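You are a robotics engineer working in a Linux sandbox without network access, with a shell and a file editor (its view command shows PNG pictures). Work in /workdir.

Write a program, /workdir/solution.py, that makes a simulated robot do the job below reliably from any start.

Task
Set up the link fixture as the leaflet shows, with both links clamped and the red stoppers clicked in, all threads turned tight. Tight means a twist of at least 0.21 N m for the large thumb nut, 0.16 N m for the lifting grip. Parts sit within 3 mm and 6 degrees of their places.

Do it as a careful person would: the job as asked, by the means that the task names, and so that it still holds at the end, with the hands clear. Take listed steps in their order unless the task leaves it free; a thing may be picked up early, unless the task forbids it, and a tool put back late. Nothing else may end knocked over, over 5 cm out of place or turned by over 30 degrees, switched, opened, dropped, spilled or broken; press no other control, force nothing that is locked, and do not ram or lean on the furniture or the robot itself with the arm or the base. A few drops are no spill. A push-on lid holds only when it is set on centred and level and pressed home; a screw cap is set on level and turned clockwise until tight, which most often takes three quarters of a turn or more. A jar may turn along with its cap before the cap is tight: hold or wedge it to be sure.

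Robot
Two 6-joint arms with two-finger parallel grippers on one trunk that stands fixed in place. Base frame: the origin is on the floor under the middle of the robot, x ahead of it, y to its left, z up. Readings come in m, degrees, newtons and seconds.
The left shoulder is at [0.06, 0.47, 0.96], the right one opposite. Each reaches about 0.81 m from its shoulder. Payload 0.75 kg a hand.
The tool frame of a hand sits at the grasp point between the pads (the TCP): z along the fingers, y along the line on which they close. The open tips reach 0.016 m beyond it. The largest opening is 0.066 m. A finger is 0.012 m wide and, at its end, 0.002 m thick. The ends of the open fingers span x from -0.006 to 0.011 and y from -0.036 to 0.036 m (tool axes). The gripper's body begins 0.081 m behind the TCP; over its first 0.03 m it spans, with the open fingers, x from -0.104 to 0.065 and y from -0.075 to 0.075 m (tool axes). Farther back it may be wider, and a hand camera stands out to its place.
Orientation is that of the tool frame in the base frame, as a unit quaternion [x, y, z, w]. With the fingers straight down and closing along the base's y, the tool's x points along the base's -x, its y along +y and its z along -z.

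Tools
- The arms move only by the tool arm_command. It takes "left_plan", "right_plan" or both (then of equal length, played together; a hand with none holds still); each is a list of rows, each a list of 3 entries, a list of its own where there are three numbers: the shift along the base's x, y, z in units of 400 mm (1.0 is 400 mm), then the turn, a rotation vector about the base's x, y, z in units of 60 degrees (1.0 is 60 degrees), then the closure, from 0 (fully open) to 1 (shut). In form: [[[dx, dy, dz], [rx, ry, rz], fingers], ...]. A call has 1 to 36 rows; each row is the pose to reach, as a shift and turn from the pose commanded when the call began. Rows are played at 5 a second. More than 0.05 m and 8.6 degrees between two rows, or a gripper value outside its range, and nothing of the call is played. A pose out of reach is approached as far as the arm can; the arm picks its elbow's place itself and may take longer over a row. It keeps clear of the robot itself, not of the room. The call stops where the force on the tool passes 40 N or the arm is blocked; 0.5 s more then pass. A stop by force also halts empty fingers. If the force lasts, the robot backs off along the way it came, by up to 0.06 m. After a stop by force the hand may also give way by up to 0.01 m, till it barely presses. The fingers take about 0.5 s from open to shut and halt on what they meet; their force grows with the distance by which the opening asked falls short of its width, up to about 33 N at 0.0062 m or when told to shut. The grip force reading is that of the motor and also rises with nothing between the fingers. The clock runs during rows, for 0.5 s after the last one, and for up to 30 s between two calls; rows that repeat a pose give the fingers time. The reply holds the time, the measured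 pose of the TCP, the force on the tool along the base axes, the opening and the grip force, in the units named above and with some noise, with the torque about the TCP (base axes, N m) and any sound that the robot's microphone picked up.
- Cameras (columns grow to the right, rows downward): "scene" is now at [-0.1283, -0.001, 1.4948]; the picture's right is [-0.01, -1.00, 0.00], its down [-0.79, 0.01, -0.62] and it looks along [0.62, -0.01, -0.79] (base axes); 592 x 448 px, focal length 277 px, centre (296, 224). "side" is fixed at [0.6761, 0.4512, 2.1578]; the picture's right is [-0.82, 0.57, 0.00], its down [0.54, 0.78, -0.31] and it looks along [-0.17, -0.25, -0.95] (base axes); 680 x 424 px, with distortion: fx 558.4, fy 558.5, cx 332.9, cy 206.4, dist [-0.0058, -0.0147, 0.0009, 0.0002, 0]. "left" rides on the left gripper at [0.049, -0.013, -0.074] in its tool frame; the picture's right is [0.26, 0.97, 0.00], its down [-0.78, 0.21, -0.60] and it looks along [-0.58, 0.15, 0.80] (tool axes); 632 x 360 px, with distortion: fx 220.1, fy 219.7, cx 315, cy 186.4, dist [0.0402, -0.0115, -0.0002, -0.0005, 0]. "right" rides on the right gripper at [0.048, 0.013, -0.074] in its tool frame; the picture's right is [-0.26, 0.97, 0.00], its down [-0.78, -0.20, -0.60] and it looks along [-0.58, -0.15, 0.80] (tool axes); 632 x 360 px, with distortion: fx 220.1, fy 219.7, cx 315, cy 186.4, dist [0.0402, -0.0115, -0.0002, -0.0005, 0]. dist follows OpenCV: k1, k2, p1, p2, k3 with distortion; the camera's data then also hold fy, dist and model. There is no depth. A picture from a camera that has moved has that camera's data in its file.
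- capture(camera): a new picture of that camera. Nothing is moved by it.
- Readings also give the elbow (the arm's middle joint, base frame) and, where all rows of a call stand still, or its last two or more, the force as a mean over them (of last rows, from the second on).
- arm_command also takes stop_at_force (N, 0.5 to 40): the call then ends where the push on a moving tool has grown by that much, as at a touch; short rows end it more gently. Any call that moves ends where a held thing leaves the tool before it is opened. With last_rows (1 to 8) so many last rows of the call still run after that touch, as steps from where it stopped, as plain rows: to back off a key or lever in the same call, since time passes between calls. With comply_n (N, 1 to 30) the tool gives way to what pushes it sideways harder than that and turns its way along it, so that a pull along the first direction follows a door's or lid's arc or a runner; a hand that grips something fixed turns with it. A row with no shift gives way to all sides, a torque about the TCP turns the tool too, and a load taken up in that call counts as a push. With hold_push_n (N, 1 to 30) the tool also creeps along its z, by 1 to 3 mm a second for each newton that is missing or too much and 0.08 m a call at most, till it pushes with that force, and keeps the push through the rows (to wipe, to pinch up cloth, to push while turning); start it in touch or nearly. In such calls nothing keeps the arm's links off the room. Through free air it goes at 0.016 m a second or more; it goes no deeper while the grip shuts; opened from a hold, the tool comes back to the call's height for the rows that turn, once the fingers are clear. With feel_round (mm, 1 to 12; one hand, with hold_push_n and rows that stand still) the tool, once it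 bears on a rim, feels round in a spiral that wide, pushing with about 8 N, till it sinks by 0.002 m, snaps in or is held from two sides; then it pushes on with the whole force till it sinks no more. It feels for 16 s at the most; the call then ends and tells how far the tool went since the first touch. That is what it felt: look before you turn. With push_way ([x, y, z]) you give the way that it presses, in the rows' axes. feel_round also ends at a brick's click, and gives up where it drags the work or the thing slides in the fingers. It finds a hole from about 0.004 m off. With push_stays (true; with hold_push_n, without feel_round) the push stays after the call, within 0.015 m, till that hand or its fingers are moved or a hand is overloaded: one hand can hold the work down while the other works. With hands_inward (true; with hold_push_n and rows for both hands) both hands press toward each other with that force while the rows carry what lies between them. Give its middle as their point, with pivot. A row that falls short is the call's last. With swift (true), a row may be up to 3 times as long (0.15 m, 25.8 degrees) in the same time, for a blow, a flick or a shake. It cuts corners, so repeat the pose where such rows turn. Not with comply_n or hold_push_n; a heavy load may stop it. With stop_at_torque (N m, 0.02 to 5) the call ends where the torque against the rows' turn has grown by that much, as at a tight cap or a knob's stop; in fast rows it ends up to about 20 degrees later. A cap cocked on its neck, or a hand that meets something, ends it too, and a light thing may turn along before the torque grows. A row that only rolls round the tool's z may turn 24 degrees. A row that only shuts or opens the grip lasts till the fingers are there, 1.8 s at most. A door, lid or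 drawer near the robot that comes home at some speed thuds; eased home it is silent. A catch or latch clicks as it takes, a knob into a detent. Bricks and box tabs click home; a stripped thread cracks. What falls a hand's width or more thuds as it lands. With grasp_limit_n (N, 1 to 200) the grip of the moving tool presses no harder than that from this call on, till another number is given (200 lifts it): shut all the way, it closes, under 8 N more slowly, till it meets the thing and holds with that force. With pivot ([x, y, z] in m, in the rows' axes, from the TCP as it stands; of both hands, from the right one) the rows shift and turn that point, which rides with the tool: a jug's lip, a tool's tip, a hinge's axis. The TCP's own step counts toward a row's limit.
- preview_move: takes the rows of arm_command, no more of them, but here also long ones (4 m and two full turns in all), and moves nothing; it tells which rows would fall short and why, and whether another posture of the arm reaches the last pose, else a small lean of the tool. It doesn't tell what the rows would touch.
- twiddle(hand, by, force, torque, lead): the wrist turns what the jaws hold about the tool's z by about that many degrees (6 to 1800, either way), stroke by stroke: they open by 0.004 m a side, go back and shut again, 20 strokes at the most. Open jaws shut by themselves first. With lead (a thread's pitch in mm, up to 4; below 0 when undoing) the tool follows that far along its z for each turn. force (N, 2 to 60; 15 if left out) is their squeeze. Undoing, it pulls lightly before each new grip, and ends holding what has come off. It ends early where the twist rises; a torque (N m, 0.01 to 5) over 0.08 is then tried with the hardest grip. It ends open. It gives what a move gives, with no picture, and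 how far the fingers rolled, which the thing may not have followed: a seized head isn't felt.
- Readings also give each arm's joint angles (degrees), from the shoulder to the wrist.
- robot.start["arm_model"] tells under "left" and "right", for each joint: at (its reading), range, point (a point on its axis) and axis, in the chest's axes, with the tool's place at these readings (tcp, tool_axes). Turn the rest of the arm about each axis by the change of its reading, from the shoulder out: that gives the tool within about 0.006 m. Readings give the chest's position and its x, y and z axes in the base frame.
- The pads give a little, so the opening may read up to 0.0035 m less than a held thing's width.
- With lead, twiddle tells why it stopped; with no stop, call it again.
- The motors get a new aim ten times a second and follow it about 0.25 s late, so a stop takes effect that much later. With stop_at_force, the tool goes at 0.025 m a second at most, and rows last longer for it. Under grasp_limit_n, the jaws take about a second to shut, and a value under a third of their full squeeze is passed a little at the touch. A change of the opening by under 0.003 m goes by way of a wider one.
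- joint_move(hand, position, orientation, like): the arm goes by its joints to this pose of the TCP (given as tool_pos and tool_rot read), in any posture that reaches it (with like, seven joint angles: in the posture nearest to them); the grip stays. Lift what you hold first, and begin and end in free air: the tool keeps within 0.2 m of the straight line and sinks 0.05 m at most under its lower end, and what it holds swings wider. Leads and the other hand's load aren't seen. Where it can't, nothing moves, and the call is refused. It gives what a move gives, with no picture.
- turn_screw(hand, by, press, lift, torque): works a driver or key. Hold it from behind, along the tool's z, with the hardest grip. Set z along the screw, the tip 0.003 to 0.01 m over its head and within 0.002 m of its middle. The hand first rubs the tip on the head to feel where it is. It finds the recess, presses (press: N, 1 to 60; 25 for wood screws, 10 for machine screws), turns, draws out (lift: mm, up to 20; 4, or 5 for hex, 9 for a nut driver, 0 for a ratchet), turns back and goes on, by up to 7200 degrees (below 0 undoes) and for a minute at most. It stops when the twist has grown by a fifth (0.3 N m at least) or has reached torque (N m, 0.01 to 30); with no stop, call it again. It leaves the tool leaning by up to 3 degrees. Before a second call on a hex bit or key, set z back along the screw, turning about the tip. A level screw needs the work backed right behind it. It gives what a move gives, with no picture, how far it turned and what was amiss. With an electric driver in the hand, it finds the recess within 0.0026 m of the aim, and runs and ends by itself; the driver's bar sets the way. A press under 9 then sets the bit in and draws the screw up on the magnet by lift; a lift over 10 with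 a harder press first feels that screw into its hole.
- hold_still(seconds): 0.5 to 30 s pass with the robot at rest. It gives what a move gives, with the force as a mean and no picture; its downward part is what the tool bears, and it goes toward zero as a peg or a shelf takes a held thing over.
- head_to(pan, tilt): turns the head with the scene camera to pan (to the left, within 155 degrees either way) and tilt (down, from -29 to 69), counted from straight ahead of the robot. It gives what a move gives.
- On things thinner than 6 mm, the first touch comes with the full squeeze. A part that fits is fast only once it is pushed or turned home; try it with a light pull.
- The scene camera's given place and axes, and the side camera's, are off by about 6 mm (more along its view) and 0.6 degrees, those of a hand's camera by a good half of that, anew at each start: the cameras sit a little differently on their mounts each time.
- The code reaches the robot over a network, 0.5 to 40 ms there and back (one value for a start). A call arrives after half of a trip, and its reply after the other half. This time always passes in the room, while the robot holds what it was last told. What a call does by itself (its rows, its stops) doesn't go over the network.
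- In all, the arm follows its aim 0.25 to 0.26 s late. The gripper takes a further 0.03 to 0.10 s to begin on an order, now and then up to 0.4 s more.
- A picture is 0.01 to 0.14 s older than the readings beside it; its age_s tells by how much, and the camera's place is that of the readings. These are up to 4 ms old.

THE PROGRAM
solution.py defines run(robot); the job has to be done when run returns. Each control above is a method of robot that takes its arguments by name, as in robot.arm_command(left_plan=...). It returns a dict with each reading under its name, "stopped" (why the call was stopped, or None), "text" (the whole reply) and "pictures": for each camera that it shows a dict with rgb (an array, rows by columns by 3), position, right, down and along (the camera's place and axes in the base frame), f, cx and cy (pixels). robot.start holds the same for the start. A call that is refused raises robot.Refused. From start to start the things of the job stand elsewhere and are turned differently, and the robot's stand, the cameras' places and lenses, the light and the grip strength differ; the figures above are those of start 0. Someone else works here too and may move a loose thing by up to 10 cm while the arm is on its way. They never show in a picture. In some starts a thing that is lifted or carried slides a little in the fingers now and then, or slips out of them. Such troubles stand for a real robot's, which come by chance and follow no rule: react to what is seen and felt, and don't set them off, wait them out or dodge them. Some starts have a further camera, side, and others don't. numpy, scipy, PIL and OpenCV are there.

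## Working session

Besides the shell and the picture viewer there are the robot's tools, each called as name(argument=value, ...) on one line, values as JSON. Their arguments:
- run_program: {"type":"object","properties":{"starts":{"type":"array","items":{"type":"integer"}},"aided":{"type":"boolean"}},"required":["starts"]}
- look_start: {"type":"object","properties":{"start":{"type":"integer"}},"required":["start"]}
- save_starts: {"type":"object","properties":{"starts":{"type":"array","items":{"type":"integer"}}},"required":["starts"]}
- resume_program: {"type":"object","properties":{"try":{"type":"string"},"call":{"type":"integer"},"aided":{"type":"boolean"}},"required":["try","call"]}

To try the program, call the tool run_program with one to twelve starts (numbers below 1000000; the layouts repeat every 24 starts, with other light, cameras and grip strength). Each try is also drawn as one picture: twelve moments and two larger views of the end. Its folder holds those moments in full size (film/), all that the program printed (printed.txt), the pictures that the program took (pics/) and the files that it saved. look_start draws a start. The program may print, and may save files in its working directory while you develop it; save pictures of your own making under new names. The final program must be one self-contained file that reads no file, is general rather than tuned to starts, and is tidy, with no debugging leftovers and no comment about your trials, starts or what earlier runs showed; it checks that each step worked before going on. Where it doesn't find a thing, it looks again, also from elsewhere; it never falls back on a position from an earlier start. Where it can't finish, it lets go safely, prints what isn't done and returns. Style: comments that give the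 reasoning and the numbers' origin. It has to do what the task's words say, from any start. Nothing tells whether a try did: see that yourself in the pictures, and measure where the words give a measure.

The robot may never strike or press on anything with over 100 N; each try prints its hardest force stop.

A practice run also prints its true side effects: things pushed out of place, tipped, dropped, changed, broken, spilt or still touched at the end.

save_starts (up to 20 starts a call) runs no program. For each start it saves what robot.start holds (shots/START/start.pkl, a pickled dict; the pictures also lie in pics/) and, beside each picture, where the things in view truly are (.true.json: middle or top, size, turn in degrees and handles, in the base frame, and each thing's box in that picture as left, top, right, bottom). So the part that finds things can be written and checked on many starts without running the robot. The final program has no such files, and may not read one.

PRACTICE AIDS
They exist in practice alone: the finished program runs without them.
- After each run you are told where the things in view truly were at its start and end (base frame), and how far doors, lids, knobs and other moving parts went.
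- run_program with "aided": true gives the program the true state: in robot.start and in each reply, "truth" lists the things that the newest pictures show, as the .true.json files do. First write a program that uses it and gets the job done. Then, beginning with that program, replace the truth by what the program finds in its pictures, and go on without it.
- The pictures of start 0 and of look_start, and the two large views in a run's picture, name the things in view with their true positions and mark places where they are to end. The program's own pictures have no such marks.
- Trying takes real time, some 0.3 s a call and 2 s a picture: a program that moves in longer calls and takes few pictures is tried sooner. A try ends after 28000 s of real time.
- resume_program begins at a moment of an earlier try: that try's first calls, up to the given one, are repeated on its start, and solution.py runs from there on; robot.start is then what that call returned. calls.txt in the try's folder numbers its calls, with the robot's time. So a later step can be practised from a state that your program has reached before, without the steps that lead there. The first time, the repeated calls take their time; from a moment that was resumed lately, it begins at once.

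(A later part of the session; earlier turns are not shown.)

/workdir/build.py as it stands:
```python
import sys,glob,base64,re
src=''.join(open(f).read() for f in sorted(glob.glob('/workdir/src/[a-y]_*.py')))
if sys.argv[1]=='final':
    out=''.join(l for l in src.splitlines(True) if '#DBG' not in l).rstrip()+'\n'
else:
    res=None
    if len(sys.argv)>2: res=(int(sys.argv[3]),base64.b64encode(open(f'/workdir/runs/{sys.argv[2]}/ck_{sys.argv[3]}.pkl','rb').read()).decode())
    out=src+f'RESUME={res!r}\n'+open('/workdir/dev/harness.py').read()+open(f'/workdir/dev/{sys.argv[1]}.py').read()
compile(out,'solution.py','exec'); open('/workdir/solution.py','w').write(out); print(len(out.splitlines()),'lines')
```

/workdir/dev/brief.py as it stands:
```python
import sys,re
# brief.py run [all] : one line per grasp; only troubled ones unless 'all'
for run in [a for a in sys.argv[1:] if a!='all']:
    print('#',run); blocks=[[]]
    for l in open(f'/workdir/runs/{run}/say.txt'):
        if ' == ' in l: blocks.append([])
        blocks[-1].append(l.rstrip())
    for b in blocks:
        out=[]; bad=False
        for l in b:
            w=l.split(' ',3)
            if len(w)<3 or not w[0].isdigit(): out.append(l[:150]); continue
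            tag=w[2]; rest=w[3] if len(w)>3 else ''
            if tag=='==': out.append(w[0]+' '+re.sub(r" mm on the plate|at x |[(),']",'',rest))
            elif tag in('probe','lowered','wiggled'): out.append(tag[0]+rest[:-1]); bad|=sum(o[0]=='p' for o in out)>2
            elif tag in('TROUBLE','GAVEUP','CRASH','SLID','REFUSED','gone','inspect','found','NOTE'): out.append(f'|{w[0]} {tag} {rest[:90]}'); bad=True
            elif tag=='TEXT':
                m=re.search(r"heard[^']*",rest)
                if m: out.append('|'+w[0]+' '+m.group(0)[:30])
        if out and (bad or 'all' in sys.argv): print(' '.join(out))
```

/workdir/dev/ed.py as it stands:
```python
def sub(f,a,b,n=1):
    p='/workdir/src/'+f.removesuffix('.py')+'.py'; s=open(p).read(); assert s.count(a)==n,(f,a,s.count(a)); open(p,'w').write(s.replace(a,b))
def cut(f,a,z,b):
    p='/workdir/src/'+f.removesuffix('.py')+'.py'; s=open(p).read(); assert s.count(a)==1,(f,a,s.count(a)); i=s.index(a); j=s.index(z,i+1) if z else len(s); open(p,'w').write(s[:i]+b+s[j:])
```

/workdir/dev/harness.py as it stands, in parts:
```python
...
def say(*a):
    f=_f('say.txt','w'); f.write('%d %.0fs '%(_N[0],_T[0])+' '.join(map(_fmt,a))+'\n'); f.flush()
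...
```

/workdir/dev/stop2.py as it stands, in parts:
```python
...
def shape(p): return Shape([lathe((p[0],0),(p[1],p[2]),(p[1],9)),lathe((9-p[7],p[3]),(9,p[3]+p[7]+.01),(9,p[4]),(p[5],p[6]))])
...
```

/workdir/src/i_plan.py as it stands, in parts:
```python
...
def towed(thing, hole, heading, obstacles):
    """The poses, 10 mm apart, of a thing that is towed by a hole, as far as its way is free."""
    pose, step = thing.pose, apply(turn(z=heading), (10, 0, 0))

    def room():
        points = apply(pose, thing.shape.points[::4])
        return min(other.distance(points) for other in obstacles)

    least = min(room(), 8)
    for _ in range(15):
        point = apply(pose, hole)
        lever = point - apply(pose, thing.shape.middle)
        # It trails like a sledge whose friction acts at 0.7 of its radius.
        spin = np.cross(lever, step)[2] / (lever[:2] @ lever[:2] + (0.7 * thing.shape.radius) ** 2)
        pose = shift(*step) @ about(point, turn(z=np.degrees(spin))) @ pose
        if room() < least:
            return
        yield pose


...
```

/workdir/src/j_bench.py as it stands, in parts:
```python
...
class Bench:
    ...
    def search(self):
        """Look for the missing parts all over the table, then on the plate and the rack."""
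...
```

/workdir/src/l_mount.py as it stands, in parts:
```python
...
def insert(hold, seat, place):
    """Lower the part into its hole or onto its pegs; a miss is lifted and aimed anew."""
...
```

```bash
cd /workdir; for r in 25 37 31 43; do echo "## $r"; grep -E ' (==|NOTE|TROUBLE|found|snug|CRASH|end|sweep|pressed|gone|SLID)|heard|torque|stroke' runs/020_start$r/say.txt | awk '/ stroke /{n++; last=$0; next} {if(n){print n" strokes, last: "last; n=0}; print}' | cut -c1-150; done
```

```text
## 25
69 101s == strap True [767.4 -397.6 746.7]
75 141s NOTE tow in [-.19 -.35 -3.4] [-3.9 -.40 5.1]
76 147s NOTE towed [-150.5 .37] [2.7 -1.6 -2.9] [5.0 1.5 -1.5] [617.7 -398.8] -76.74 -83.93
83 160s found strap [619.2 -399.0 747.0] 0.87 -63.41 [1.8 1.6]
83 160s == strap True [699.4 -216.9 745.8]
89 178s NOTE tow in [.62 .34 -3.9] [-2.5 -1.7 4.9]
90 184s NOTE towed [-115.2 -96.4] [.53 3.4 -3.7] [5.7 2.6 -.80] [585.3 -312.3] 52.68 54.78
97 198s found strap [585.1 -310.2 746.6] 0.29 53.09 [1.8 1.7]
97 198s == lifting grip 2.56 [('right', 20.0)] [661.0 -324.5 766.2]
115 228s sweep right 20 17
4 strokes, last: 133 272s stroke [-3.0 .06 -2.9] [-8.9 -7.2 1.2] 0.03 27.70
135 275s NOTE plate 0.85 [-2.7 -.87 -.63]
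7 strokes, last: 163 343s stroke [-1.2 -.73 .28] [-8.1 -6.1 3.2] 0.08 28.10
167 350s TEXT stopped in row 4 (right hand): the torque grew by the amount asked; the commanded pose is now the measured one ['stopped in row 4 (right
171 354s NOTE plate 0.85 [-2.1 -1.1 -.59]
175 361s snug [.29 -.20 1.3] [9.4 5.9 -2.6] 0.36
176 362s snug [.24 -1.0 1.4] [6.6 2.7 -3.3] 0.58
180 366s == red stopper 4.61 [('left', 40.0)] [663.6 406.2 750.4]
197 395s sweep right 10 18
203 411s TEXT None ['heard: snap']
203 411s pressed [-.63 -.16 -4.3] [2.9 1.8 11.6]
205 414s end wall 736.89
## 37
69 101s == strap True [738.5 -259.6 745.9]
75 140s NOTE tow in [.31 .13 -2.1] [-1.7 -.80 5.2]
76 146s NOTE towed [-142.0 -50.7] [.28 2.8 -3.1] [5.8 1.1 .20] [627.1 -331.9] -95.42 -151.71
83 160s found strap [623.0 -320.4 746.6] 0.28 -137.85 [1.9 1.7]
83 160s == link True [782.7 335.8 747.7]
90 180s NOTE tow in [.16 .90 -5.0] [-6.0 1.5 3.7]
91 183s NOTE towed [-83.9 -31.8] [1.8 3.8 -4.3] [6.1 -1.2 -.80] [722.2 325.5] 95.30 166.35
98 198s found link [714.4 315.6 747.9] 0.32 130.43 [1.7 .72]
98 198s == lifting grip 2.56 [('right', 20.0)] [520.9 -240.1 765.3]
116 226s sweep right 15 17
11 strokes, last: 164 339s stroke [-.74 -.63 -2.7] [-6.0 -6.2 -.40] 0.02 28.00
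168 347s TEXT stopped in row 4 (right hand): the torque grew by the amount asked; the commanded pose is now the measured one ['stopped in row 4 (right
172 350s NOTE plate 0.85 [-1.9 -.80 -.48]
176 357s snug [1.2 -.16 -.44] [9.1 5.3 -1.5] 0.27
177 358s snug [1.1 -.48 -.43] [10.0 5.4 -1.9] 0.35
178 359s snug [.66 -.36 -.43] [7.6 4.9 -1.8] 0.62
182 363s == red stopper 3.49 [('right', 30.0)] [401.9 150.8 749.9]
198 386s sweep right 10 19
203 396s TEXT None ['heard: snap']
203 396s pressed [-.37 -.08 -3.3] [1.6 1.4 9.3]
205 399s end wall 685.73
## 31
69 100s == strap True [738.0 -268.3 746.8]
75 140s NOTE tow in [.72 1.2 -3.9] [-1.6 .50 3.9]
76 145s NOTE towed [-140.6 -50.8] [.31 3.6 -4.1] [5.2 1.4 -2.1] [624.3 -340.7] -99.40 -152.30
83 158s found strap [622.0 -328.9 747.5] 0.23 -140.02 [1.9 1.7]
83 158s == strap True [633.4 -48.2 746.7]
89 173s NOTE tow in [.09 -.07 -4.2] [-.90 -.60 4.0]
90 175s NOTE towed [-15.7 -26.3] [-1.4 2.4 -4.8] [6.3 4.8 .40] [619.6 -74.0] 7.34 6.43
97 188s found strap [616.4 -71.6 746.8] 0.30 9.90 [1.8 1.5]
97 188s == lifting grip 3.94 [('right', 40.0)] [633.4 -111.4 765.7]
114 217s sweep right 40 12
8 strokes, last: 149 292s stroke [.20 .01 -1.4] [-3.4 -4.3 .30] 0.14 27.80
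151 295s NOTE plate 0.79 [-1.7 -1.1 -.39]
4 strokes, last: 166 330s stroke [-.38 -.29 -3.2] [-2.8 -5.1 1.6] 0.12 28.10
168 333s NOTE plate 0.80 [-1.5 -.48 -.33]
4 strokes, last: 183 366s stroke [.76 -.20 -.25] [-.30 -2.0 -.10] 0.12 28.50
188 373s TEXT stopped in row 4 (right hand): the torque grew by the amount asked; the commanded pose is now the measured one ['stopped in row 4 (right
196 383s snug [-.27 -.64 -.90] [7.1 5.8 -4.1] 0.35
197 384s snug [-.42 -.45 -1.1] [8.4 4.8 -3.5] 0.57
201 388s NOTE plate 0.87 [-2.0 -.70 -.50]
201 388s == red stopper 2.71 [('left', 20.0)] [442.0 208.2 750.3]
215 414s TEXT None ['heard: snap']
219 418s end wall 725.32
## 43
69 103s == link True [680.1 268.1 748.2]
76 147s NOTE tow in [.51 .24 -3.2] [-3.0 1.3 5.2]
77 153s NOTE towed [-75.0 129.2] [.92 -3.0 -3.8] [5.5 -1.7 -.50] [624.4 399.8] 74.00 116.29
84 165s found link [617.3 393.8 748.3] 0.57 98.24 [1.7 .00]
84 165s == lifting grip 2.50 [('right', 15.0)] [481.9 -436.5 765.4]
102 193s sweep right 10 19
8 strokes, last: 137 283s stroke [-.20 .04 -.91] [-5.1 -4.6 .60] 0.05 27.90
139 286s NOTE plate 0.83 [-1.9 -.24 -.50]
1 strokes, last: 142 295s stroke [1.0 -.42 .53] [-3.9 -4.4 2.2] 0.04 28.40
146 305s TEXT stopped in row 20 (right hand): the torque grew by the amount asked; the commanded pose is now the measured one ['stopped in row 20 (rig
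154 320s snug [-.10 -.61 .08] [7.9 4.9 -1.6] 0.33
155 320s snug [-.22 .03 .45] [6.6 4.0 -2.2] 0.66
159 324s NOTE plate 0.83 [-1.4 -1.1 -.32]
159 324s == red stopper 3.94 [('left', 30.0)] [421.1 214.5 750.1]
176 354s sweep right 10 18
182 369s TEXT None ['heard: snap']
182 369s pressed [-.38 -.03 -3.9] [2.3 1.6 5.3]
184 372s end wall 659.52
```

```bash
cd /workdir; python - <<'EOF'
import sys; sys.path.insert(0,'/workdir/dev')
from ed import *
sub('i_plan','friction acts at 0.7 of its radius','friction acts at 0.9 of its radius')
sub('i_plan','(0.7 * thing.shape.radius)','(0.9 * thing.shape.radius)')
EOF
python build.py exp12; df -h /workdir | tail -1
```

```text
2190 lines
/dev/vda        252G  3.9G   78G   5% /
```

run_program(starts=[49,26,28,33,36,38,40,44])

```text
start 49: the program ran to its end; ended at 759 s after 414 calls; force stops 0; side effects: fx heel0 on the floor; picture: runs/021_start49/film.png
truly, at the start (base frame, m): locating pin middle [0.382, 0.158, 0.758], turned 16.0 degrees; locating pin middle [0.692, 0.252, 0.758], turned -2.0 degrees; locating pin middle [0.602, 0.22, 0.758], turned -6.0 degrees; locating pin middle [0.774, 0.308, 0.758], turned 88.0 degrees; heel post middle [0.348, 0.227, 0.766], turned 156.0 degrees; heel post middle [0.363, 0.082, 0.766], turned 85.0 degrees; datum ball pin middle [0.677, 0.213, 0.765], turned 3.0 degrees; setting block middle [0.376, -0.192, 0.752], turned -167.0 degrees; milled link middle [0.405, -0.034, 0.748], turned -61.0 degrees; fixture strap middle [0.683, -0.218, 0.746], turned -37.0 degrees; thick washer middle [0.511, -0.221, 0.758], turned -77.0 degrees; milled link middle [0.51, 0.425, 0.748], turned 23.0 degrees; fixture strap middle [0.751, -0.399, 0.746], turned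 -166.0 degrees; thick washer middle [0.524, -0.275, 0.758], turned -77.0 degrees; chip stopper middle [0.647, 0.404, 0.749], turned -134.0 degrees; chip stopper middle [0.371, 0.317, 0.749], turned -178.0 degrees
truly, at the end (base frame, m): locating pin middle [0.507, 0.045, 0.767], turned 17.0 degrees; locating pin middle [0.507, -0.005, 0.767], turned -34.0 degrees; locating pin middle [0.507, -0.059, 0.767], turned 4.0 degrees; locating pin middle [0.507, 0.099, 0.767], turned 105.0 degrees; heel post middle [0.723, 0.408, 0.01], turned -53.0 degrees; heel post middle [0.588, -0.032, 0.775], turned 26.0 degrees; datum ball pin middle [0.677, 0.213, 0.765], turned 3.0 degrees; setting block middle [0.376, -0.192, 0.752], turned -167.0 degrees; milled link middle [0.405, -0.034, 0.748], turned -61.0 degrees; fixture strap middle [0.683, -0.218, 0.746], turned -37.0 degrees; thick washer middle [0.511, -0.221, 0.758], turned -77.0 degrees; milled link middle [0.51, 0.425, 0.748], turned 23.0 degrees; fixture strap middle [0.751, -0.399, 0.746], turned -166.0 degrees; thick washer middle [0.524, -0.275, 0.758], turned -77.0 degrees; chip stopper middle [0.647, 0.404, 0.749], turned -134.0 degrees; chip stopper middle [0.371, 0.317, 0.749], turned -178.0 degrees

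start 26: the program ran to its end; ended at 1690 s after 887 calls; force stops 0; side effects: none; picture: runs/021_start26/film.png
truly, at the start (base frame, m): locating pin middle [0.647, 0.205, 0.758], turned -14.0 degrees; locating pin middle [0.41, 0.452, 0.758], turned 5.0 degrees; locating pin middle [0.474, 0.256, 0.758], turned 96.0 degrees; locating pin middle [0.38, 0.136, 0.758], turned -60.0 degrees; heel post middle [0.651, 0.325, 0.766], turned 3.0 degrees; heel post middle [0.393, 0.238, 0.766], turned 81.0 degrees; datum ball pin middle [0.388, 0.372, 0.765], turned -165.0 degrees; setting block middle [0.332, 0.069, 0.752], turned 151.0 degrees; milled link middle [0.369, 0.302, 0.748], turned -2.0 degrees; fixture strap middle [0.61, -0.153, 0.746], turned 52.0 degrees; thick washer middle [0.449, -0.177, 0.758], turned -87.0 degrees; milled link middle [0.323, 0.439, 0.748], turned 99.0 degrees; fixture strap middle [0.369, -0.11, 0.746], turned 171.0 degrees; thick washer middle [0.451, -0.233, 0.758], turned -87.0 degrees; chip stopper middle [0.51, 0.478, 0.749], turned 69.0 degrees; chip stopper middle [0.612, 0.143, 0.749], turned 116.0 degrees
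truly, at the end (base frame, m): locating pin middle [0.454, -0.009, 0.767], turned -12.0 degrees; locating pin middle [0.456, 0.149, 0.767], turned -42.0 degrees; locating pin middle [0.454, 0.045, 0.767], turned 76.0 degrees; locating pin middle [0.455, 0.095, 0.767], turned -51.0 degrees; heel post middle [0.535, 0.017, 0.775], turned 10.0 degrees; heel post middle [0.536, 0.121, 0.775], turned 96.0 degrees; datum ball pin middle [0.554, -0.053, 0.774], turned 108.0 degrees; setting block middle [0.557, 0.186, 0.775], turned 89.0 degrees; milled link middle [0.456, 0.122, 0.783], turned -91.0 degrees; fixture strap middle [0.498, 0.122, 0.797], turned -91.0 degrees; thick washer middle [0.497, 0.018, 0.805], turned -55.0 degrees; milled link middle [0.455, 0.018, 0.783], turned -91.0 degrees; fixture strap middle [0.497, 0.017, 0.797], turned -90.0 degrees; thick washer middle [0.498, 0.121, 0.805], turned -149.0 degrees; chip stopper middle [0.441, 0.197, 0.766], turned 30.0 degrees; chip stopper middle [0.438, -0.056, 0.766], turned 83.0 degrees

start 28: the program ran to its end; ended at 1645 s after 865 calls; force stops 0; side effects: none; picture: runs/021_start28/film.png
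truly, at the start (base frame, m): locating pin middle [0.354, 0.353, 0.758], turned 132.0 degrees; locating pin middle [0.347, 0.122, 0.758], turned 90.0 degrees; locating pin middle [0.622, 0.037, 0.758], turned -5.0 degrees; locating pin middle [0.36, 0.399, 0.758], turned -90.0 degrees; heel post middle [0.303, 0.168, 0.766], turned 3.0 degrees; heel post middle [0.352, 0.186, 0.766], turned -30.0 degrees; datum ball pin middle [0.624, 0.159, 0.765], turned -20.0 degrees; setting block middle [0.316, -0.228, 0.752], turned -121.0 degrees; milled link middle [0.384, 0.297, 0.748], turned 165.0 degrees; fixture strap middle [0.531, -0.252, 0.746], turned 49.0 degrees; thick washer middle [0.445, -0.207, 0.758], turned -90.0 degrees; milled link middle [0.5, 0.467, 0.748], turned 50.0 degrees; fixture strap middle [0.722, -0.284, 0.746], turned -169.0 degrees; thick washer middle [0.445, -0.263, 0.758], turned -90.0 degrees; chip stopper middle [0.626, 0.33, 0.749], turned -94.0 degrees; chip stopper middle [0.657, 0.395, 0.749], turned -63.0 degrees
truly, at the end (base frame, m): locating pin middle [0.455, -0.058, 0.767], turned -166.0 degrees; locating pin middle [0.456, -0.004, 0.767], turned 101.0 degrees; locating pin middle [0.456, 0.1, 0.767], turned -34.0 degrees; locating pin middle [0.456, 0.046, 0.767], turned -124.0 degrees; heel post middle [0.536, -0.032, 0.775], turned -45.0 degrees; heel post middle [0.537, 0.072, 0.775], turned 19.0 degrees; datum ball pin middle [0.556, -0.102, 0.774], turned -59.0 degrees; setting block middle [0.557, 0.138, 0.775], turned -90.0 degrees; milled link middle [0.456, 0.073, 0.783], turned 90.0 degrees; fixture strap middle [0.497, -0.032, 0.797], turned -89.0 degrees; thick washer middle [0.499, -0.032, 0.805], turned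 -79.0 degrees; milled link middle [0.455, -0.031, 0.783], turned -91.0 degrees; fixture strap middle [0.499, 0.072, 0.797], turned -90.0 degrees; thick washer middle [0.499, 0.072, 0.805], turned -116.0 degrees; chip stopper middle [0.442, 0.148, 0.766], turned -116.0 degrees; chip stopper middle [0.44, -0.106, 0.766], turned -121.0 degrees

start 33: the program ran to its end; ended at 1796 s after 952 calls; force stops 0; side effects: none; picture: runs/021_start33/film.png
truly, at the start (base frame, m): locating pin middle [0.7, 0.301, 0.758], turned -3.0 degrees; locating pin middle [0.4, 0.102, 0.758], turned 80.0 degrees; locating pin middle [0.43, 0.258, 0.758], turned -17.0 degrees; locating pin middle [0.549, 0.475, 0.758], turned -159.0 degrees; heel post middle [0.625, 0.202, 0.766], turned -4.0 degrees; heel post middle [0.43, 0.177, 0.766], turned -42.0 degrees; datum ball pin middle [0.491, 0.425, 0.765], turned -91.0 degrees; setting block middle [0.569, -0.402, 0.752], turned 180.0 degrees; milled link middle [0.362, 0.376, 0.748], turned 96.0 degrees; fixture strap middle [0.611, -0.205, 0.746], turned 50.0 degrees; thick washer middle [0.391, -0.093, 0.758], turned -65.0 degrees; milled link middle [0.441, 0.35, 0.748], turned 61.0 degrees; fixture strap middle [0.626, -0.32, 0.746], turned 115.0 degrees; thick washer middle [0.415, -0.144, 0.758], turned -65.0 degrees; chip stopper middle [0.71, 0.386, 0.749], turned 34.0 degrees; chip stopper middle [0.658, -0.054, 0.749], turned 38.0 degrees
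truly, at the end (base frame, m): locating pin middle [0.504, -0.059, 0.767], turned -37.0 degrees; locating pin middle [0.505, -0.004, 0.767], turned 79.0 degrees; locating pin middle [0.505, 0.099, 0.767], turned -27.0 degrees; locating pin middle [0.505, 0.045, 0.767], turned 164.0 degrees; heel post middle [0.586, 0.072, 0.775], turned 18.0 degrees; heel post middle [0.585, -0.033, 0.775], turned -93.0 degrees; datum ball pin middle [0.604, -0.103, 0.774], turned -169.0 degrees; setting block middle [0.607, 0.138, 0.775], turned -91.0 degrees; milled link middle [0.505, 0.073, 0.783], turned 90.0 degrees; fixture strap middle [0.546, 0.072, 0.797], turned -90.0 degrees; thick washer middle [0.547, -0.032, 0.805], turned -61.0 degrees; milled link middle [0.505, -0.031, 0.783], turned -91.0 degrees; fixture strap middle [0.546, -0.031, 0.797], turned -91.0 degrees; thick washer middle [0.548, 0.072, 0.805], turned -43.0 degrees; chip stopper middle [0.488, -0.107, 0.766], turned -29.0 degrees; chip stopper middle [0.491, 0.147, 0.766], turned 49.0 degrees

start 36: the program ran to its end; ended at 1814 s after 961 calls; force stops 0; side effects: none; picture: runs/021_start36/film.png
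truly, at the start (base frame, m): locating pin middle [0.73, 0.338, 0.758], turned 45.0 degrees; locating pin middle [0.472, 0.385, 0.758], turned 165.0 degrees; locating pin middle [0.602, 0.513, 0.758], turned 115.0 degrees; locating pin middle [0.402, 0.429, 0.758], turned 58.0 degrees; heel post middle [0.516, 0.479, 0.75], turned 178.0 degrees; heel post middle [0.678, 0.236, 0.766], turned 33.0 degrees; datum ball pin middle [0.703, 0.388, 0.765], turned -20.0 degrees; setting block middle [0.401, -0.247, 0.752], turned -144.0 degrees; milled link middle [0.394, 0.1, 0.748], turned -121.0 degrees; fixture strap middle [0.658, -0.162, 0.746], turned 92.0 degrees; thick washer middle [0.493, -0.161, 0.758], turned -75.0 degrees; milled link middle [0.405, 0.209, 0.748], turned -28.0 degrees; fixture strap middle [0.74, -0.277, 0.746], turned 42.0 degrees; thick washer middle [0.507, -0.215, 0.758], turned -75.0 degrees; chip stopper middle [0.679, 0.447, 0.749], turned 75.0 degrees; chip stopper middle [0.403, 0.283, 0.749], turned 8.0 degrees
truly, at the end (base frame, m): locating pin middle [0.506, 0.149, 0.767], turned 5.0 degrees; locating pin middle [0.505, 0.095, 0.767], turned 131.0 degrees; locating pin middle [0.504, 0.045, 0.767], turned 74.0 degrees; locating pin middle [0.504, -0.009, 0.767], turned 50.0 degrees; heel post middle [0.587, 0.12, 0.775], turned 66.0 degrees; heel post middle [0.585, 0.016, 0.775], turned 50.0 degrees; datum ball pin middle [0.604, -0.054, 0.774], turned -78.0 degrees; setting block middle [0.608, 0.186, 0.775], turned -91.0 degrees; milled link middle [0.504, 0.017, 0.783], turned -91.0 degrees; fixture strap middle [0.545, 0.017, 0.797], turned -91.0 degrees; milled link middle [0.506, 0.122, 0.783], turned -90.0 degrees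; fixture strap middle [0.548, 0.12, 0.797], turned -91.0 degrees; thick washer middle [0.548, 0.121, 0.805], turned -28.0 degrees; chip stopper middle [0.488, -0.057, 0.766], turned 26.0 degrees; chip stopper middle [0.492, 0.197, 0.766], turned 7.0 degrees; large thumb nut middle [0.549, 0.121, 0.816], turned 31.0 degrees

start 38: the program ran to its end; ended at 1670 s after 934 calls; force stops 0; side effects: none; picture: runs/021_start38/film.png
truly, at the start (base frame, m): locating pin middle [0.47, 0.432, 0.758], turned 120.0 degrees; locating pin middle [0.687, 0.113, 0.758], turned 13.0 degrees; locating pin middle [0.46, 0.299, 0.758], turned -170.0 degrees; locating pin middle [0.681, 0.071, 0.758], turned 16.0 degrees; heel post middle [0.63, 0.204, 0.766], turned 100.0 degrees; heel post middle [0.416, -0.011, 0.766], turned 51.0 degrees; datum ball pin middle [0.691, 0.197, 0.765], turned 102.0 degrees; setting block middle [0.517, -0.343, 0.752], turned 73.0 degrees; milled link middle [0.394, 0.425, 0.748], turned -152.0 degrees; fixture strap middle [0.374, 0.047, 0.746], turned 94.0 degrees; thick washer middle [0.471, -0.181, 0.758], turned -77.0 degrees; milled link middle [0.411, 0.23, 0.748], turned -48.0 degrees; fixture strap middle [0.585, -0.25, 0.746], turned 20.0 degrees; thick washer middle [0.484, -0.235, 0.758], turned -77.0 degrees; chip stopper middle [0.394, 0.35, 0.749], turned -7.0 degrees; chip stopper middle [0.589, 0.21, 0.749], turned 1.0 degrees
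truly, at the end (base frame, m): locating pin middle [0.506, 0.046, 0.767], turned 79.0 degrees; locating pin middle [0.505, -0.059, 0.767], turned -11.0 degrees; locating pin middle [0.506, -0.005, 0.767], turned 141.0 degrees; locating pin middle [0.506, 0.099, 0.767], turned 75.0 degrees; heel post middle [0.587, 0.072, 0.775], turned 109.0 degrees; heel post middle [0.586, -0.032, 0.775], turned 29.0 degrees; datum ball pin middle [0.606, -0.102, 0.774], turned 43.0 degrees; setting block middle [0.608, 0.138, 0.775], turned 89.0 degrees; milled link middle [0.506, 0.073, 0.783], turned -90.0 degrees; fixture strap middle [0.547, -0.032, 0.797], turned -90.0 degrees; thick washer middle [0.548, -0.032, 0.805], turned -46.0 degrees; milled link middle [0.505, -0.032, 0.783], turned -91.0 degrees; fixture strap middle [0.549, 0.072, 0.797], turned -90.0 degrees; thick washer middle [0.549, 0.072, 0.805], turned 8.0 degrees; chip stopper middle [0.492, 0.148, 0.766], turned -27.0 degrees; chip stopper middle [0.49, -0.106, 0.766], turned -71.0 degrees

start 40: the program ran to its end; ended at 1944 s after 931 calls; force stops 0; side effects: none; picture: runs/021_start40/film.png
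truly, at the start (base frame, m): locating pin middle [0.66, 0.463, 0.758], turned -156.0 degrees; locating pin middle [0.568, 0.489, 0.758], turned -71.0 degrees; locating pin middle [0.651, 0.299, 0.758], turned 81.0 degrees; locating pin middle [0.64, 0.398, 0.758], turned 95.0 degrees; heel post middle [0.652, 0.182, 0.766], turned 140.0 degrees; heel post middle [0.332, -0.015, 0.766], turned 122.0 degrees; datum ball pin middle [0.422, 0.402, 0.765], turned -30.0 degrees; setting block middle [0.342, -0.292, 0.752], turned 166.0 degrees; milled link middle [0.375, 0.288, 0.748], turned 27.0 degrees; fixture strap middle [0.639, 0.055, 0.746], turned 163.0 degrees; thick washer middle [0.386, -0.165, 0.758], turned -100.0 degrees; milled link middle [0.348, 0.437, 0.748], turned -90.0 degrees; fixture strap middle [0.541, -0.15, 0.746], turned 90.0 degrees; thick washer middle [0.376, -0.221, 0.758], turned -100.0 degrees; chip stopper middle [0.344, 0.101, 0.749], turned 166.0 degrees; chip stopper middle [0.374, 0.217, 0.749], turned -51.0 degrees
truly, at the end (base frame, m): locating pin middle [0.455, 0.097, 0.767], turned 170.0 degrees; locating pin middle [0.455, 0.047, 0.767], turned -120.0 degrees; locating pin middle [0.455, 0.151, 0.767], turned 79.0 degrees; locating pin middle [0.456, -0.007, 0.767], turned 45.0 degrees; heel post middle [0.536, 0.125, 0.775], turned -157.0 degrees; datum ball pin middle [0.557, -0.049, 0.774], turned -81.0 degrees; setting block middle [0.555, 0.191, 0.775], turned -90.0 degrees; milled link middle [0.455, 0.02, 0.783], turned -90.0 degrees; fixture strap middle [0.497, 0.124, 0.797], turned -89.0 degrees; thick washer middle [0.498, 0.02, 0.805], turned -56.0 degrees; milled link middle [0.455, 0.123, 0.783],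 turned 90.0 degrees; fixture strap middle [0.498, 0.02, 0.797], turned -89.0 degrees; thick washer middle [0.498, 0.124, 0.805], turned -175.0 degrees; chip stopper middle [0.439, 0.199, 0.766], turned -51.0 degrees; large thumb nut middle [0.497, 0.124, 0.816], turned -12.0 degrees; lifting grip middle [0.499, -0.055, 0.788], turned 149.0 degrees

start 44: the program ran to its end; ended at 1729 s after 936 calls; force stops 0; side effects: none; picture: runs/021_start44/film.png
truly, at the start (base frame, m): locating pin middle [0.608, 0.479, 0.758], turned 95.0 degrees; locating pin middle [0.354, 0.324, 0.758], turned 25.0 degrees; locating pin middle [0.471, 0.26, 0.758], turned -105.0 degrees; locating pin middle [0.514, 0.214, 0.758], turned -63.0 degrees; heel post middle [0.7, 0.275, 0.75], turned 90.0 degrees; heel post middle [0.426, 0.203, 0.766], turned 19.0 degrees; datum ball pin middle [0.71, 0.135, 0.765], turned -128.0 degrees; setting block middle [0.397, -0.149, 0.752], turned 57.0 degrees; milled link middle [0.416, 0.04, 0.748], turned -64.0 degrees; fixture strap middle [0.631, -0.257, 0.746], turned 120.0 degrees; thick washer middle [0.526, -0.239, 0.758], turned -85.0 degrees; milled link middle [0.447, 0.368, 0.748], turned 64.0 degrees; fixture strap middle [0.396, -0.236, 0.746], turned 143.0 degrees; thick washer middle [0.53, -0.294, 0.758], turned -85.0 degrees; chip stopper middle [0.694, 0.358, 0.749], turned 152.0 degrees; chip stopper middle [0.336, 0.229, 0.749], turned 101.0 degrees
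truly, at the end (base frame, m): locating pin middle [0.503, -0.004, 0.767], turned 57.0 degrees; locating pin middle [0.504, 0.099, 0.767], turned 12.0 degrees; locating pin middle [0.504, 0.045, 0.767], turned -116.0 degrees; locating pin middle [0.503, -0.058, 0.767], turned -34.0 degrees; heel post middle [0.585, 0.072, 0.775], turned 56.0 degrees; heel post middle [0.584, -0.032, 0.775], turned -47.0 degrees; datum ball pin middle [0.603, -0.103, 0.774], turned -145.0 degrees; setting block middle [0.606, 0.137, 0.775], turned 89.0 degrees; milled link middle [0.503, -0.031, 0.783], turned -89.0 degrees; fixture strap middle [0.546, 0.072, 0.797], turned -91.0 degrees; thick washer middle [0.546, -0.032, 0.805], turned -69.0 degrees; milled link middle [0.504, 0.072, 0.783], turned -91.0 degrees; fixture strap middle [0.544, -0.032, 0.797], turned -90.0 degrees; thick washer middle [0.547, 0.072, 0.805], turned -115.0 degrees; chip stopper middle [0.487, -0.106, 0.766], turned 121.0 degrees; chip stopper middle [0.49, 0.148, 0.766], turned 105.0 degrees
```

```bash
cd /workdir; python dev/brief.py 021_start49 021_start26 021_start28 021_start33 | sed -E 's/\|[0-9]+ NOTE plate [^|]*//g' | cut -c1-900
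```

```text
# 021_start49
105 locating pin 4.09 [left 30.0] [583.0 226.7 758.7] p-1.2 w-1.2 p-1.5 w-2.3 |125 SLID 0.43 0.57 p-0.6 w-0.8 p-1.4 w-6.2 l2.7 w0.2
141 locating pin 5.97 [left 45.0] [756.1 314.6 757.8] |146 NOTE again [-.88 -.08 -3.1] |154 SLID 0.50 0.69 p-1.5 w-6.6 l5.1 w3.5
165 heel post 3.92 [right 35.0] [344.5 88.7 765.9] |176 SLID 0.19 0.78 p-0.7 w-0.7 p-6.4 l2.0 w-0.5
191 heel post 3.62 [left 25.0] [329.7 233.5 765.7] |201 heard: thud |201 TROUBLE stopped in row 14 (left hand): the held thing left the tool; the commanded |202 heard: thud, thud, thud |209 inspect [489.2 118.1] ['heel post'] |267 inspect [304.0 379.0] ['heel post'] |274 inspect [301.0 -303.5] ['heel post'] |281 inspect [304.0 -428.0] ['heel post'] |287 inspect [304.0 -381.5] ['heel post'] |293 inspect [301.0 -249.5] ['heel post'] |299 inspect [304.0 -348.5] ['heel post'] |306 inspect [531.7 27.0] ['heel post'] |312 inspect [551.5 311.8] ['heel post'] |370 inspect [304.0 371.5] ['heel post'] |377 inspect [304.0 -450.5] ['heel post'] |383 inspect [301.0 -269.0] ['heel post'] |389 inspect [304.0 -381.5] ['heel post'] |395 inspect [301.0 -311.0] ['heel post'] |401 inspect [643.0 -299.0] ['heel post'] |408 inspect [531.7 27.0] ['heel post'] |414 inspect [551.5 311.8] ['heel post'] |414 GAVEU
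# 021_start26
189 datum ball pin 5.33 [left 10.0 right 25.0] [389.5 383.5 765.9] |199 SLID 0.17 0.75
281 link 4.49 [left 20.0] [322.5 450.0 747.8] p-0.4 p-0.6 p-7.5 l-0.3
324 strap 4.77 [left 35.0] [381.0 -98.1 746.1] |333 TROUBLE stopped in row 2 (left hand): the held thing left the tool; the commanded p |342 inspect [385.1 -83.7] ['strap'] |342 found strap [386.3 -97.4 745.3] 0.10 -98.14 [1.6 1.5]
378 strap 10.63 [right tow right 15.0 left 15.0] [623.0 -135.8 746.7] |385 NOTE tow in [1.0 1.0 -1.4] [-3.7 -2.7 7.0] |386 NOTE towed [-150.5 .42] [3.8 -2.8 -4.3] [6.2 2.7 -.80] [479.0 -117.4] 143.32 172.70 |393 inspect [480.2 -117.6] ['strap'] |393 found strap [485.3 -121.2 745.9] 0.47 169.84 [1.6 1.5]
427 washer 3.12 [right 25.0] [461.1 -163.6 758.1] p-2.3 w-2.7 p-1.9 w-2.5 p-2.2 w-7.0 l9.6
456 washer 6.23 [right 47.5] [465.2 -219.5 758.3] p-0.4 p-0.3 p-1.3 w-8.2 l8.1
602 thumb nut 4.92 [left 42.5] [330.0 -192.5 747.8] p-0.3 p-0.6 p-1.8 w-7.0 l7.6 w7.6
714 lifting grip 2.56 [right 20.0] [305.9 -50.7 765.4] p-4.7 l4.9 
# 021_start28
69 locating pin 2.50 [left 15.0] [346.6 131.5 758.1] p-0.5 p-0.5 p-3.9 l0.1
131 locating pin 4.00 [left 35.0] [621.0 45.8 758.6] |136 NOTE again [.34 -1.1 2.8] p-2.8 w-6.1 l2.4 w0.7
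172 heel post 2.68 [left 15.0] [351.3 195.4 765.5] p-1.6 w-1.7 |188 SLID 0.56 0.72 p-6.2 l0.9
266 red stopper 3.25 [left 30.0] [656.5 404.0 750.4] p-2.0 w-5.1 |290 heard: snap
373 strap 11.02 [right tow right 10.0 left 20.0] [719.9 -274.0 745.6] |379 NOTE tow in [1.2 -.35 -4.6] [.20 -.30 3.2] |380 NOTE towed [-140.2 -50.7] [2.8 1.7 -2.7] [5.4 1.0 -.60] [579.3 -326.6] -80.09 -84.36 |387 inspect [579.1 -325.3] ['strap'] |387 found strap [582.7 -323.6 744.7] 1.42 -75.77 [1.8 1.6]
403 strap 2.90 [left 20.0] [350.6 -49.7 744.7] p-1.1 w-1.1 p-0.8 w-0.7 p-1.1 w-1.2 p-7.0 l-0.0
593 thumb nut 4.67 [right 35.0] [372.5 -243.5 748.1] 
790 lifting grip 2.50 [left 15.0] [319.8 160.7 763.4] p-4.7 l4.2 
# 021_start33
184 heel post 3.05 [left 25.0] [630.0 198.7 766.0] p-1.3 w-1.7 p-1.2 w-1.3 p-5.9 l-1.1
413 strap 11.83 [right tow right 15.0 left 30.0] [618.9 -208.4 745.6] |419 NOTE tow in [.69 .91 -2.3] [-.60 .60 4.6] |420 NOTE towed [-140.1 -51.2] [1.1 -.29 -3.6] [5.3 1.7 -1.6] [476.9 -259.0] 140.18 144.05 |427 inspect [478.0 -259.7] ['strap'] |427 found strap [479.6 -259.1 746.1] 0.78 139.18 [1.9 1.7]
443 strap 3.84 [left 30.0] [400.6 10.3 745.1] |449 NOTE again [-1.5 3.4 -1.6] p-7.3 l0.0
778 lifting grip 2.80 [right 20.0] [430.2 -337.0 765.5] p-2.8 w-6.7 l4.6 
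```

```bash
cd /workdir; python dev/brief.py 021_start36 021_start38 021_start40 021_start44 | sed -E 's/\|[0-9]+ NOTE (plate|tow in|towed) [^|]*//g' | cut -c1-700; grep -E '^(19[1-9]|20[0-3]) ' runs/021_start49/say.txt | cut -c1-200; cat dev/jj.py; grep -E 'SLID|held|closed' runs/021_start49/say.txt | cut -c1-100
```

```text
# 021_start36
229 datum ball pin 3.27 [right 30.0] [381.5 17.6 764.6] p-0.5 p-0.7 w-2.1 |249 SLID 0.51 0.69 p0.2 |254 NOTE resting -0.29 p-1.3 w-6.0 l6.5 w5.7
377 strap 11.64 [right tow right 30.0 left 25.0] [748.1 -277.9 747.5] |392 inspect [610.2 -255.6] ['strap'] |392 found strap [611.6 -260.8 746.9] 0.59 165.71 [1.8 1.5]
461 washer 7.25 [left -10.0] [358.0 28.5 741.0] |467 NOTE again [.79 -1.3 3.3] |470 NOTE again [.40 -1.4 3.0] |473 NOTE again [.48 -1.1 3.1] |474 TROUBLE the fingers didn't get round the washer |482 inspect [357.7 28.0] ['washer'] |482 found washer [357.3 28.1 742.0] 0.21 4.35 [1.7 1.2]
782 lifting grip 3.18 [right 25.0] [414.4 -132.5 765.1] p-2.3 w-6.3 l4.9 
# 021_start38
196 setting block 3.63 [left 35.0] [361.5 -109.0 751.9] |201 TROUBLE the setting block isn't where it should be |210 inspect [362.1 -110.2] ['setting block'] |210 found setting block [377.7 -28.4 752.1] 0.25 38.88 [1.5 1.3]
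373 strap 5.57 [right 40.0] [380.2 80.5 745.6] |384 SLID 0.55 0.81 p-4.8 l0.4
408 strap 3.76 [left 35.0] [380.3 -79.0 745.9] |414 NOTE again [.42 1.8 -2.8] p-0.4 p-9.1 l0.7
749 lifting grip 2.59 [right 20.0] [453.5 -287.3 766.1] p-6.9 l4.2 |776 TROUBLE the fingers didn't close on the lifting grip at x 0, y -127 mm on the plate |784 inspect [541.1 -97.5] ['lifting grip'] |784 found lifting grip [511.1 -85.1 777.0] 82.75 156.81 [1.3 1.0]
784 lifting grip 2.85 [right 20.0] [406.4 -402.6 766.2] p9.1 p9.0 p8.8 p8.3 |816 SLID 0.39 0.65 p8.4 p9.5 p9.2 |833 SLID 0.56 0.68 p8.8 p-1.3 w-1.2 |842 TROUBLE the lifting grip at x 0, y -127 mm on the plate wouldn't go in |860 inspect [360.0 80.0] ['lifting grip'] |860 found lifting grip [360.6 80.2 764.7] 0.10 -0.70 [1.4 1.3]
934 lifting grip inf [] [511.1 -85.1 777.0] |934 GAVEUP no lifting grip was within reach
# 021_start40
69 strap inf [] [637.5 49.5 746.4] |69 NOTE early False
87 strap inf [] [637.5 49.5 746.4] |87 NOTE early False
104 strap inf [] [637.5 49.5 746.4] |104 NOTE early False
121 strap inf [] [637.5 49.5 746.4] |121 NOTE early False
138 strap inf [] [637.5 49.5 746.4] |138 NOTE early False
157 strap inf [] [637.5 49.5 746.4] |157 NOTE aside heel post [651.0 176.7 764.6] [320.0 -.00 765.5] |157 NOTE early True |166 TROUBLE stopped in row 9 (left hand): the held thing left the tool; the commanded p |174 inspect [587.3 112.6] ['heel post'] |174 found heel post [628.1 155.3 765.6] 0.58 -3.86 [1.5 .00]
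174 strap inf [] [637.5 49.5 746.4] |174 NOTE aside heel post [628.1 155.3 765.6] [320.0 -.00 765.5] |174 NOTE early True
190 strap inf [] [637.5 49.5 746.4] |190 NOTE early False
207 strap 43.16 [left tow left tow left tow left -35.0 right 10.0] [637.5 49.5 746.4] |207 NOTE early True |221 inspect [616.7 167.7] ['strap'] |221 found strap [614.0 163.5 745.7] 0.33 -107.34 [1.9 1.6]
221 strap 13.51 [left tow left tow left 25.0] [614.0 163.5 745.7] |221 NOTE early True |235 inspect [650.4 163.4] ['strap'] |235 found strap [644.6 160.1 745.9] 0.66 -70.97 [1.8 1.5]
389 strap 5.79 [left 40.0] [644.6 160.1 745.9] |397 TROUBLE stopped in row 6 (left hand): the held thing left the tool; the commanded p |405 inspect [641.1 177.6] ['strap'] |405 found strap [643.4 160.6 745.6] 0.74 -71.21 [1.7 1.5]
405 strap 6.94 [right 15.0 left 35.0] [540.0 -155.8 745.5] |415 TROUBLE stopped in row 22 (right hand): the held thing left the tool; the commanded |424 inspect [352.7 1.7] ['strap'] |424 found strap [352.9 2.4 745.6] 0.56 -100.03 [1.7 1.6]
496 thumb nut 3.15 [right 30.0] [703.3 -240.2 748.9] p-3.1 w-7.4 l7.2 w6.0 
857 lifting grip 2.50 [left 15.0] [321.0 .53 764.3] 
# 021_start44
277 red stopper 4.87 [left 42.5] [700.0 362.0 749.7] |282 TROUBLE the red stopper isn't where it should be |290 inspect [700.6 362.4] ['red stopper'] |290 found red stopper [728.0 268.6 750.4] 0.09 0.08 [1.6 1.4]
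408 strap 5.94 [right 42.5] [399.4 -160.0 746.1] |418 TROUBLE stopped in row 3 (right hand): the held thing left the tool; the commanded |427 inspect [407.2 -159.7] ['strap'] |427 found strap [401.8 -161.6 745.8] 0.23 167.23 [1.8 1.6]
523 thumb nut 2.82 [right 25.0] [435.0 -73.3 747.9] p-2.8 w-7.1 l6.0 
671 thumb nut 2.62 [left 20.0] [430.2 .39 745.8] p-4.9 l6.3 
787 lifting grip 2.55 [right 20.0] [665.5 -376.6 766.3] p-5.5 l4.0 
862 lifting grip 2.55 [left 20.0] [377.1 -36.4 765.9] p-5.4 l4.4 
191 330s plate 0.78 [.14 -.07 .29]
191 330s seated 0.70 [.20 .05 -.22 .51 -.20 -.06]
191 330s == heel post 3.62 [('left', 25.0)] [329.7 233.5 765.7]
194 340s refit 0.67 0.68 [1.1 .11 -1.8]
196 343s refit 0.64 0.65 [-.39 -.22 1.0]
197 344s miss [1.3 .57 .89] [.24 .76 -.07] 1.60
198 346s closed 18.60 20.00 [1.6 1.3 .24]
199 346s held 0.59 [-.57 .27 .76 .40 1.8 -.09] 18.60
201 351s TEXT stopped in row 14 (left hand): the held thing left the tool; the commanded pose is now the measured one ['heard: thud', 'stopped in row 14 (left hand): the held thing left the tool; the 
201 351s TROUBLE stopped in row 14 (left hand): the held thing left the tool; the commanded 
202 353s TEXT None ['heard: thud, thud, thud']
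from sn import *
run=sys.argv[1]; L=records(run); side=sys.argv[2]
for l in L:
    if 'name' in l and int(sys.argv[3])<=l['n']<=int(sys.argv[4]) and l['name']!='capture':
        r=l['r']; p=l['kw'].get(side+'_plan'); print(l['n'],len(p or []),np.round(np.array(p[-1][0])*400) if p else '',np.array(r[side+'_tool_pos'])*1000,np.delete(r[side+'_joint angles'],2),r[side+'_force'],round(r[side+'_finger_gap']*1000,1))
76 146s closed 16.30 18.00 [-.06 .56 .48]
77 146s held 0.52 [.12 -.02 .28 .00 .40 -.02] 16.30
80 152s held 0.64 [-.42 .20 .62 -.36 .46 .14] 16.30
94 174s closed 16.50 18.00 [1.1 -.31 .19]
95 174s held 0.53 [-.56 -.02 .50 .16 -.49 -.06] 16.50
98 180s held 0.64 [-.09 .03 .22 -.23 -.11 .04] 16.50
111 200s closed 16.10 18.00 [.80 1.1 .20]
112 200s held 0.63 [-.42 .12 .21 -.10 -.79 .07] 16.10
115 206s held 0.60 [-.12 .06 .30 -.20 .73 .07] 16.10
120 215s held 0.59 [-.33 .07 -.22 -.22 1.5 .19] 16.40
125 224s SLID 0.43 0.57
125 224s held 0.57 [-1.0 .07 -.85 .10 4.1 -.03] 16.40
127 226s held 0.60 [.16 -.09 -.21 .38 1.9 -.34] 16.40
132 235s held 0.56 [-.00 .02 .03 .08 .45 -.04] 16.40
150 264s closed 16.50 18.00 [.02 .07 .40]
151 264s held 0.51 [.50 -.16 -.32 .06 1.4 -.03] 16.50
154 270s SLID 0.50 0.69
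154 270s held 0.69 [.58 .49 5.6 -.46 4.4 .12] 16.40
156 273s held 0.76 [.05 -.04 -.15 -.05 -.71 .09] 16.40
172 302s closed 18.90 20.00 [.43 -.08 .03]
173 302s held 0.60 [.27 -.08 -.17 -.09 -.17 .06] 18.90
176 308s SLID 0.19 0.78
176 308s held 0.78 [10.1 .16 13.9 -1.0 2.5 1.6] 18.50
178 311s held 0.79 [1.0 .22 -1.0 .47 -2.3 .05] 18.50
183 320s held 0.78 [-.40 .03 .24 .34 2.4 -.43] 18.50
198 346s closed 18.60 20.00 [1.6 1.3 .24]
199 346s held 0.59 [-.57 .27 .76 .40 1.8 -.09] 18.60
201 351s TEXT stopped in row 14 (left hand): the held thing left the tool; the commanded pose is now
201 351s TROUBLE stopped in row 14 (left hand): the held thing left the tool; the commanded 
```

```bash
cd /workdir; cat > dev/slips.py <<'EOF'
import glob,re,sys
import numpy as np
for f in sorted(glob.glob('/workdir/runs/0[1-9]*/say.txt')):
    if f.split('/')[-2]<sys.argv[1]: continue
    out=[];kind='';n=0;slid=False;first=False
    for l in open(f):
        w=l.split()
        if len(w)<4: continue
        if w[2]=='==': kind=re.match(r'[a-z ]+',' '.join(w[3:])).group(0).replace(' at x','').split()[-1]
        if w[2]=='closed': n+=1; t0=float(w[1][:-1]); k=0
        if w[2]=='held':
            k+=1; v=[float(x) for x in re.search(r'\[(.*?)\]',l).group(1).split()]
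            if k>1 and np.hypot(v[0],v[2])>2.5: out.append('%s %.0f%s'%(kind,np.hypot(v[0],v[2]),'*'*(k>2)))
        if w[2]=='TROUBLE' and ('left the tool' in l or 'slipped' in l): out.append('%s OUT'%kind)
    if n>5: print(f.split('/')[-2],n,', '.join(out))
EOF
python dev/slips.py 010; grep -E '^(76[0-9]|77[0-7]) ' runs/021_start38/say.txt | cut -c1-130
```

```text
011_start4 6 
012_start0 14 stopper 5
012_start14 13 pin 10, stopper 4
012_start20 25 washer 3*
012_start3 19 pin 3*, pin 4*, pin 3*, strap 3, washer 4*, washer 3*, washer 5*, washer 4*, washer 3*, washer 3*, washer 3*
012_start6 9 post 3*, post 4*, post 5*, post 5*, post 3*, post 7*, post 3*, post 3*, post 4*, post 20*, post 10*, post 20*
018_start1 14 
018_start10 29 stopper 3
018_start5 26 stopper 4, strap 4
018_start6 25 
018_start8 27 strap OUT, strap 6
021_start26 25 pin 14, strap OUT
021_start28 24 
021_start33 28 
021_start36 27 
021_start38 27 strap 4
021_start40 28 inf OUT, strap OUT, strap OUT
021_start44 29 strap OUT
021_start49 6 pin 6, post 17, post OUT
760 1344s held 0.71 [-.00 -.02 .09 -.26 -.02 .16] 28.00
760 1344s plate 0.73 [-.49 .46 .31]
761 1346s miss [-.44 .41 1.1] [-.38 -1.1 -1.2] 1.00
762 1347s miss [.65 -.29 -.44] [-.16 -1.5 -1.6] 2.50
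762 1347s probe -6.94
763 1348s miss [.87 -.35 2.7] [-.16 -1.5 -1.6] 10.80
763 1348s lowered 4.26
767 1352s plate 0.74 [-.86 .23 .33]
767 1352s seated 0.62 [.79 .43 3.5 -.42 .54 .14]
767 1352s sweep right 25 19
769 1355s plate 0.82 [-.61 .35 .43]
769 1355s seated 0.63 [.60 .37 4.4 -.15 .33 .12]
771 1362s miss [-1.4 .42 -5.7] [-1.2 -.93 -1.0] 1.30
773 1368s stroke [-.77 2.2 -.27] [-5.1 -5.9 1.1] 0.08 28.70
775 1373s miss [-.30 .47 .29] [.50 -1.5 .61] -0.30
776 1374s TROUBLE the fingers didn't close on the lifting grip at x 0, y -127 mm on the plate
```

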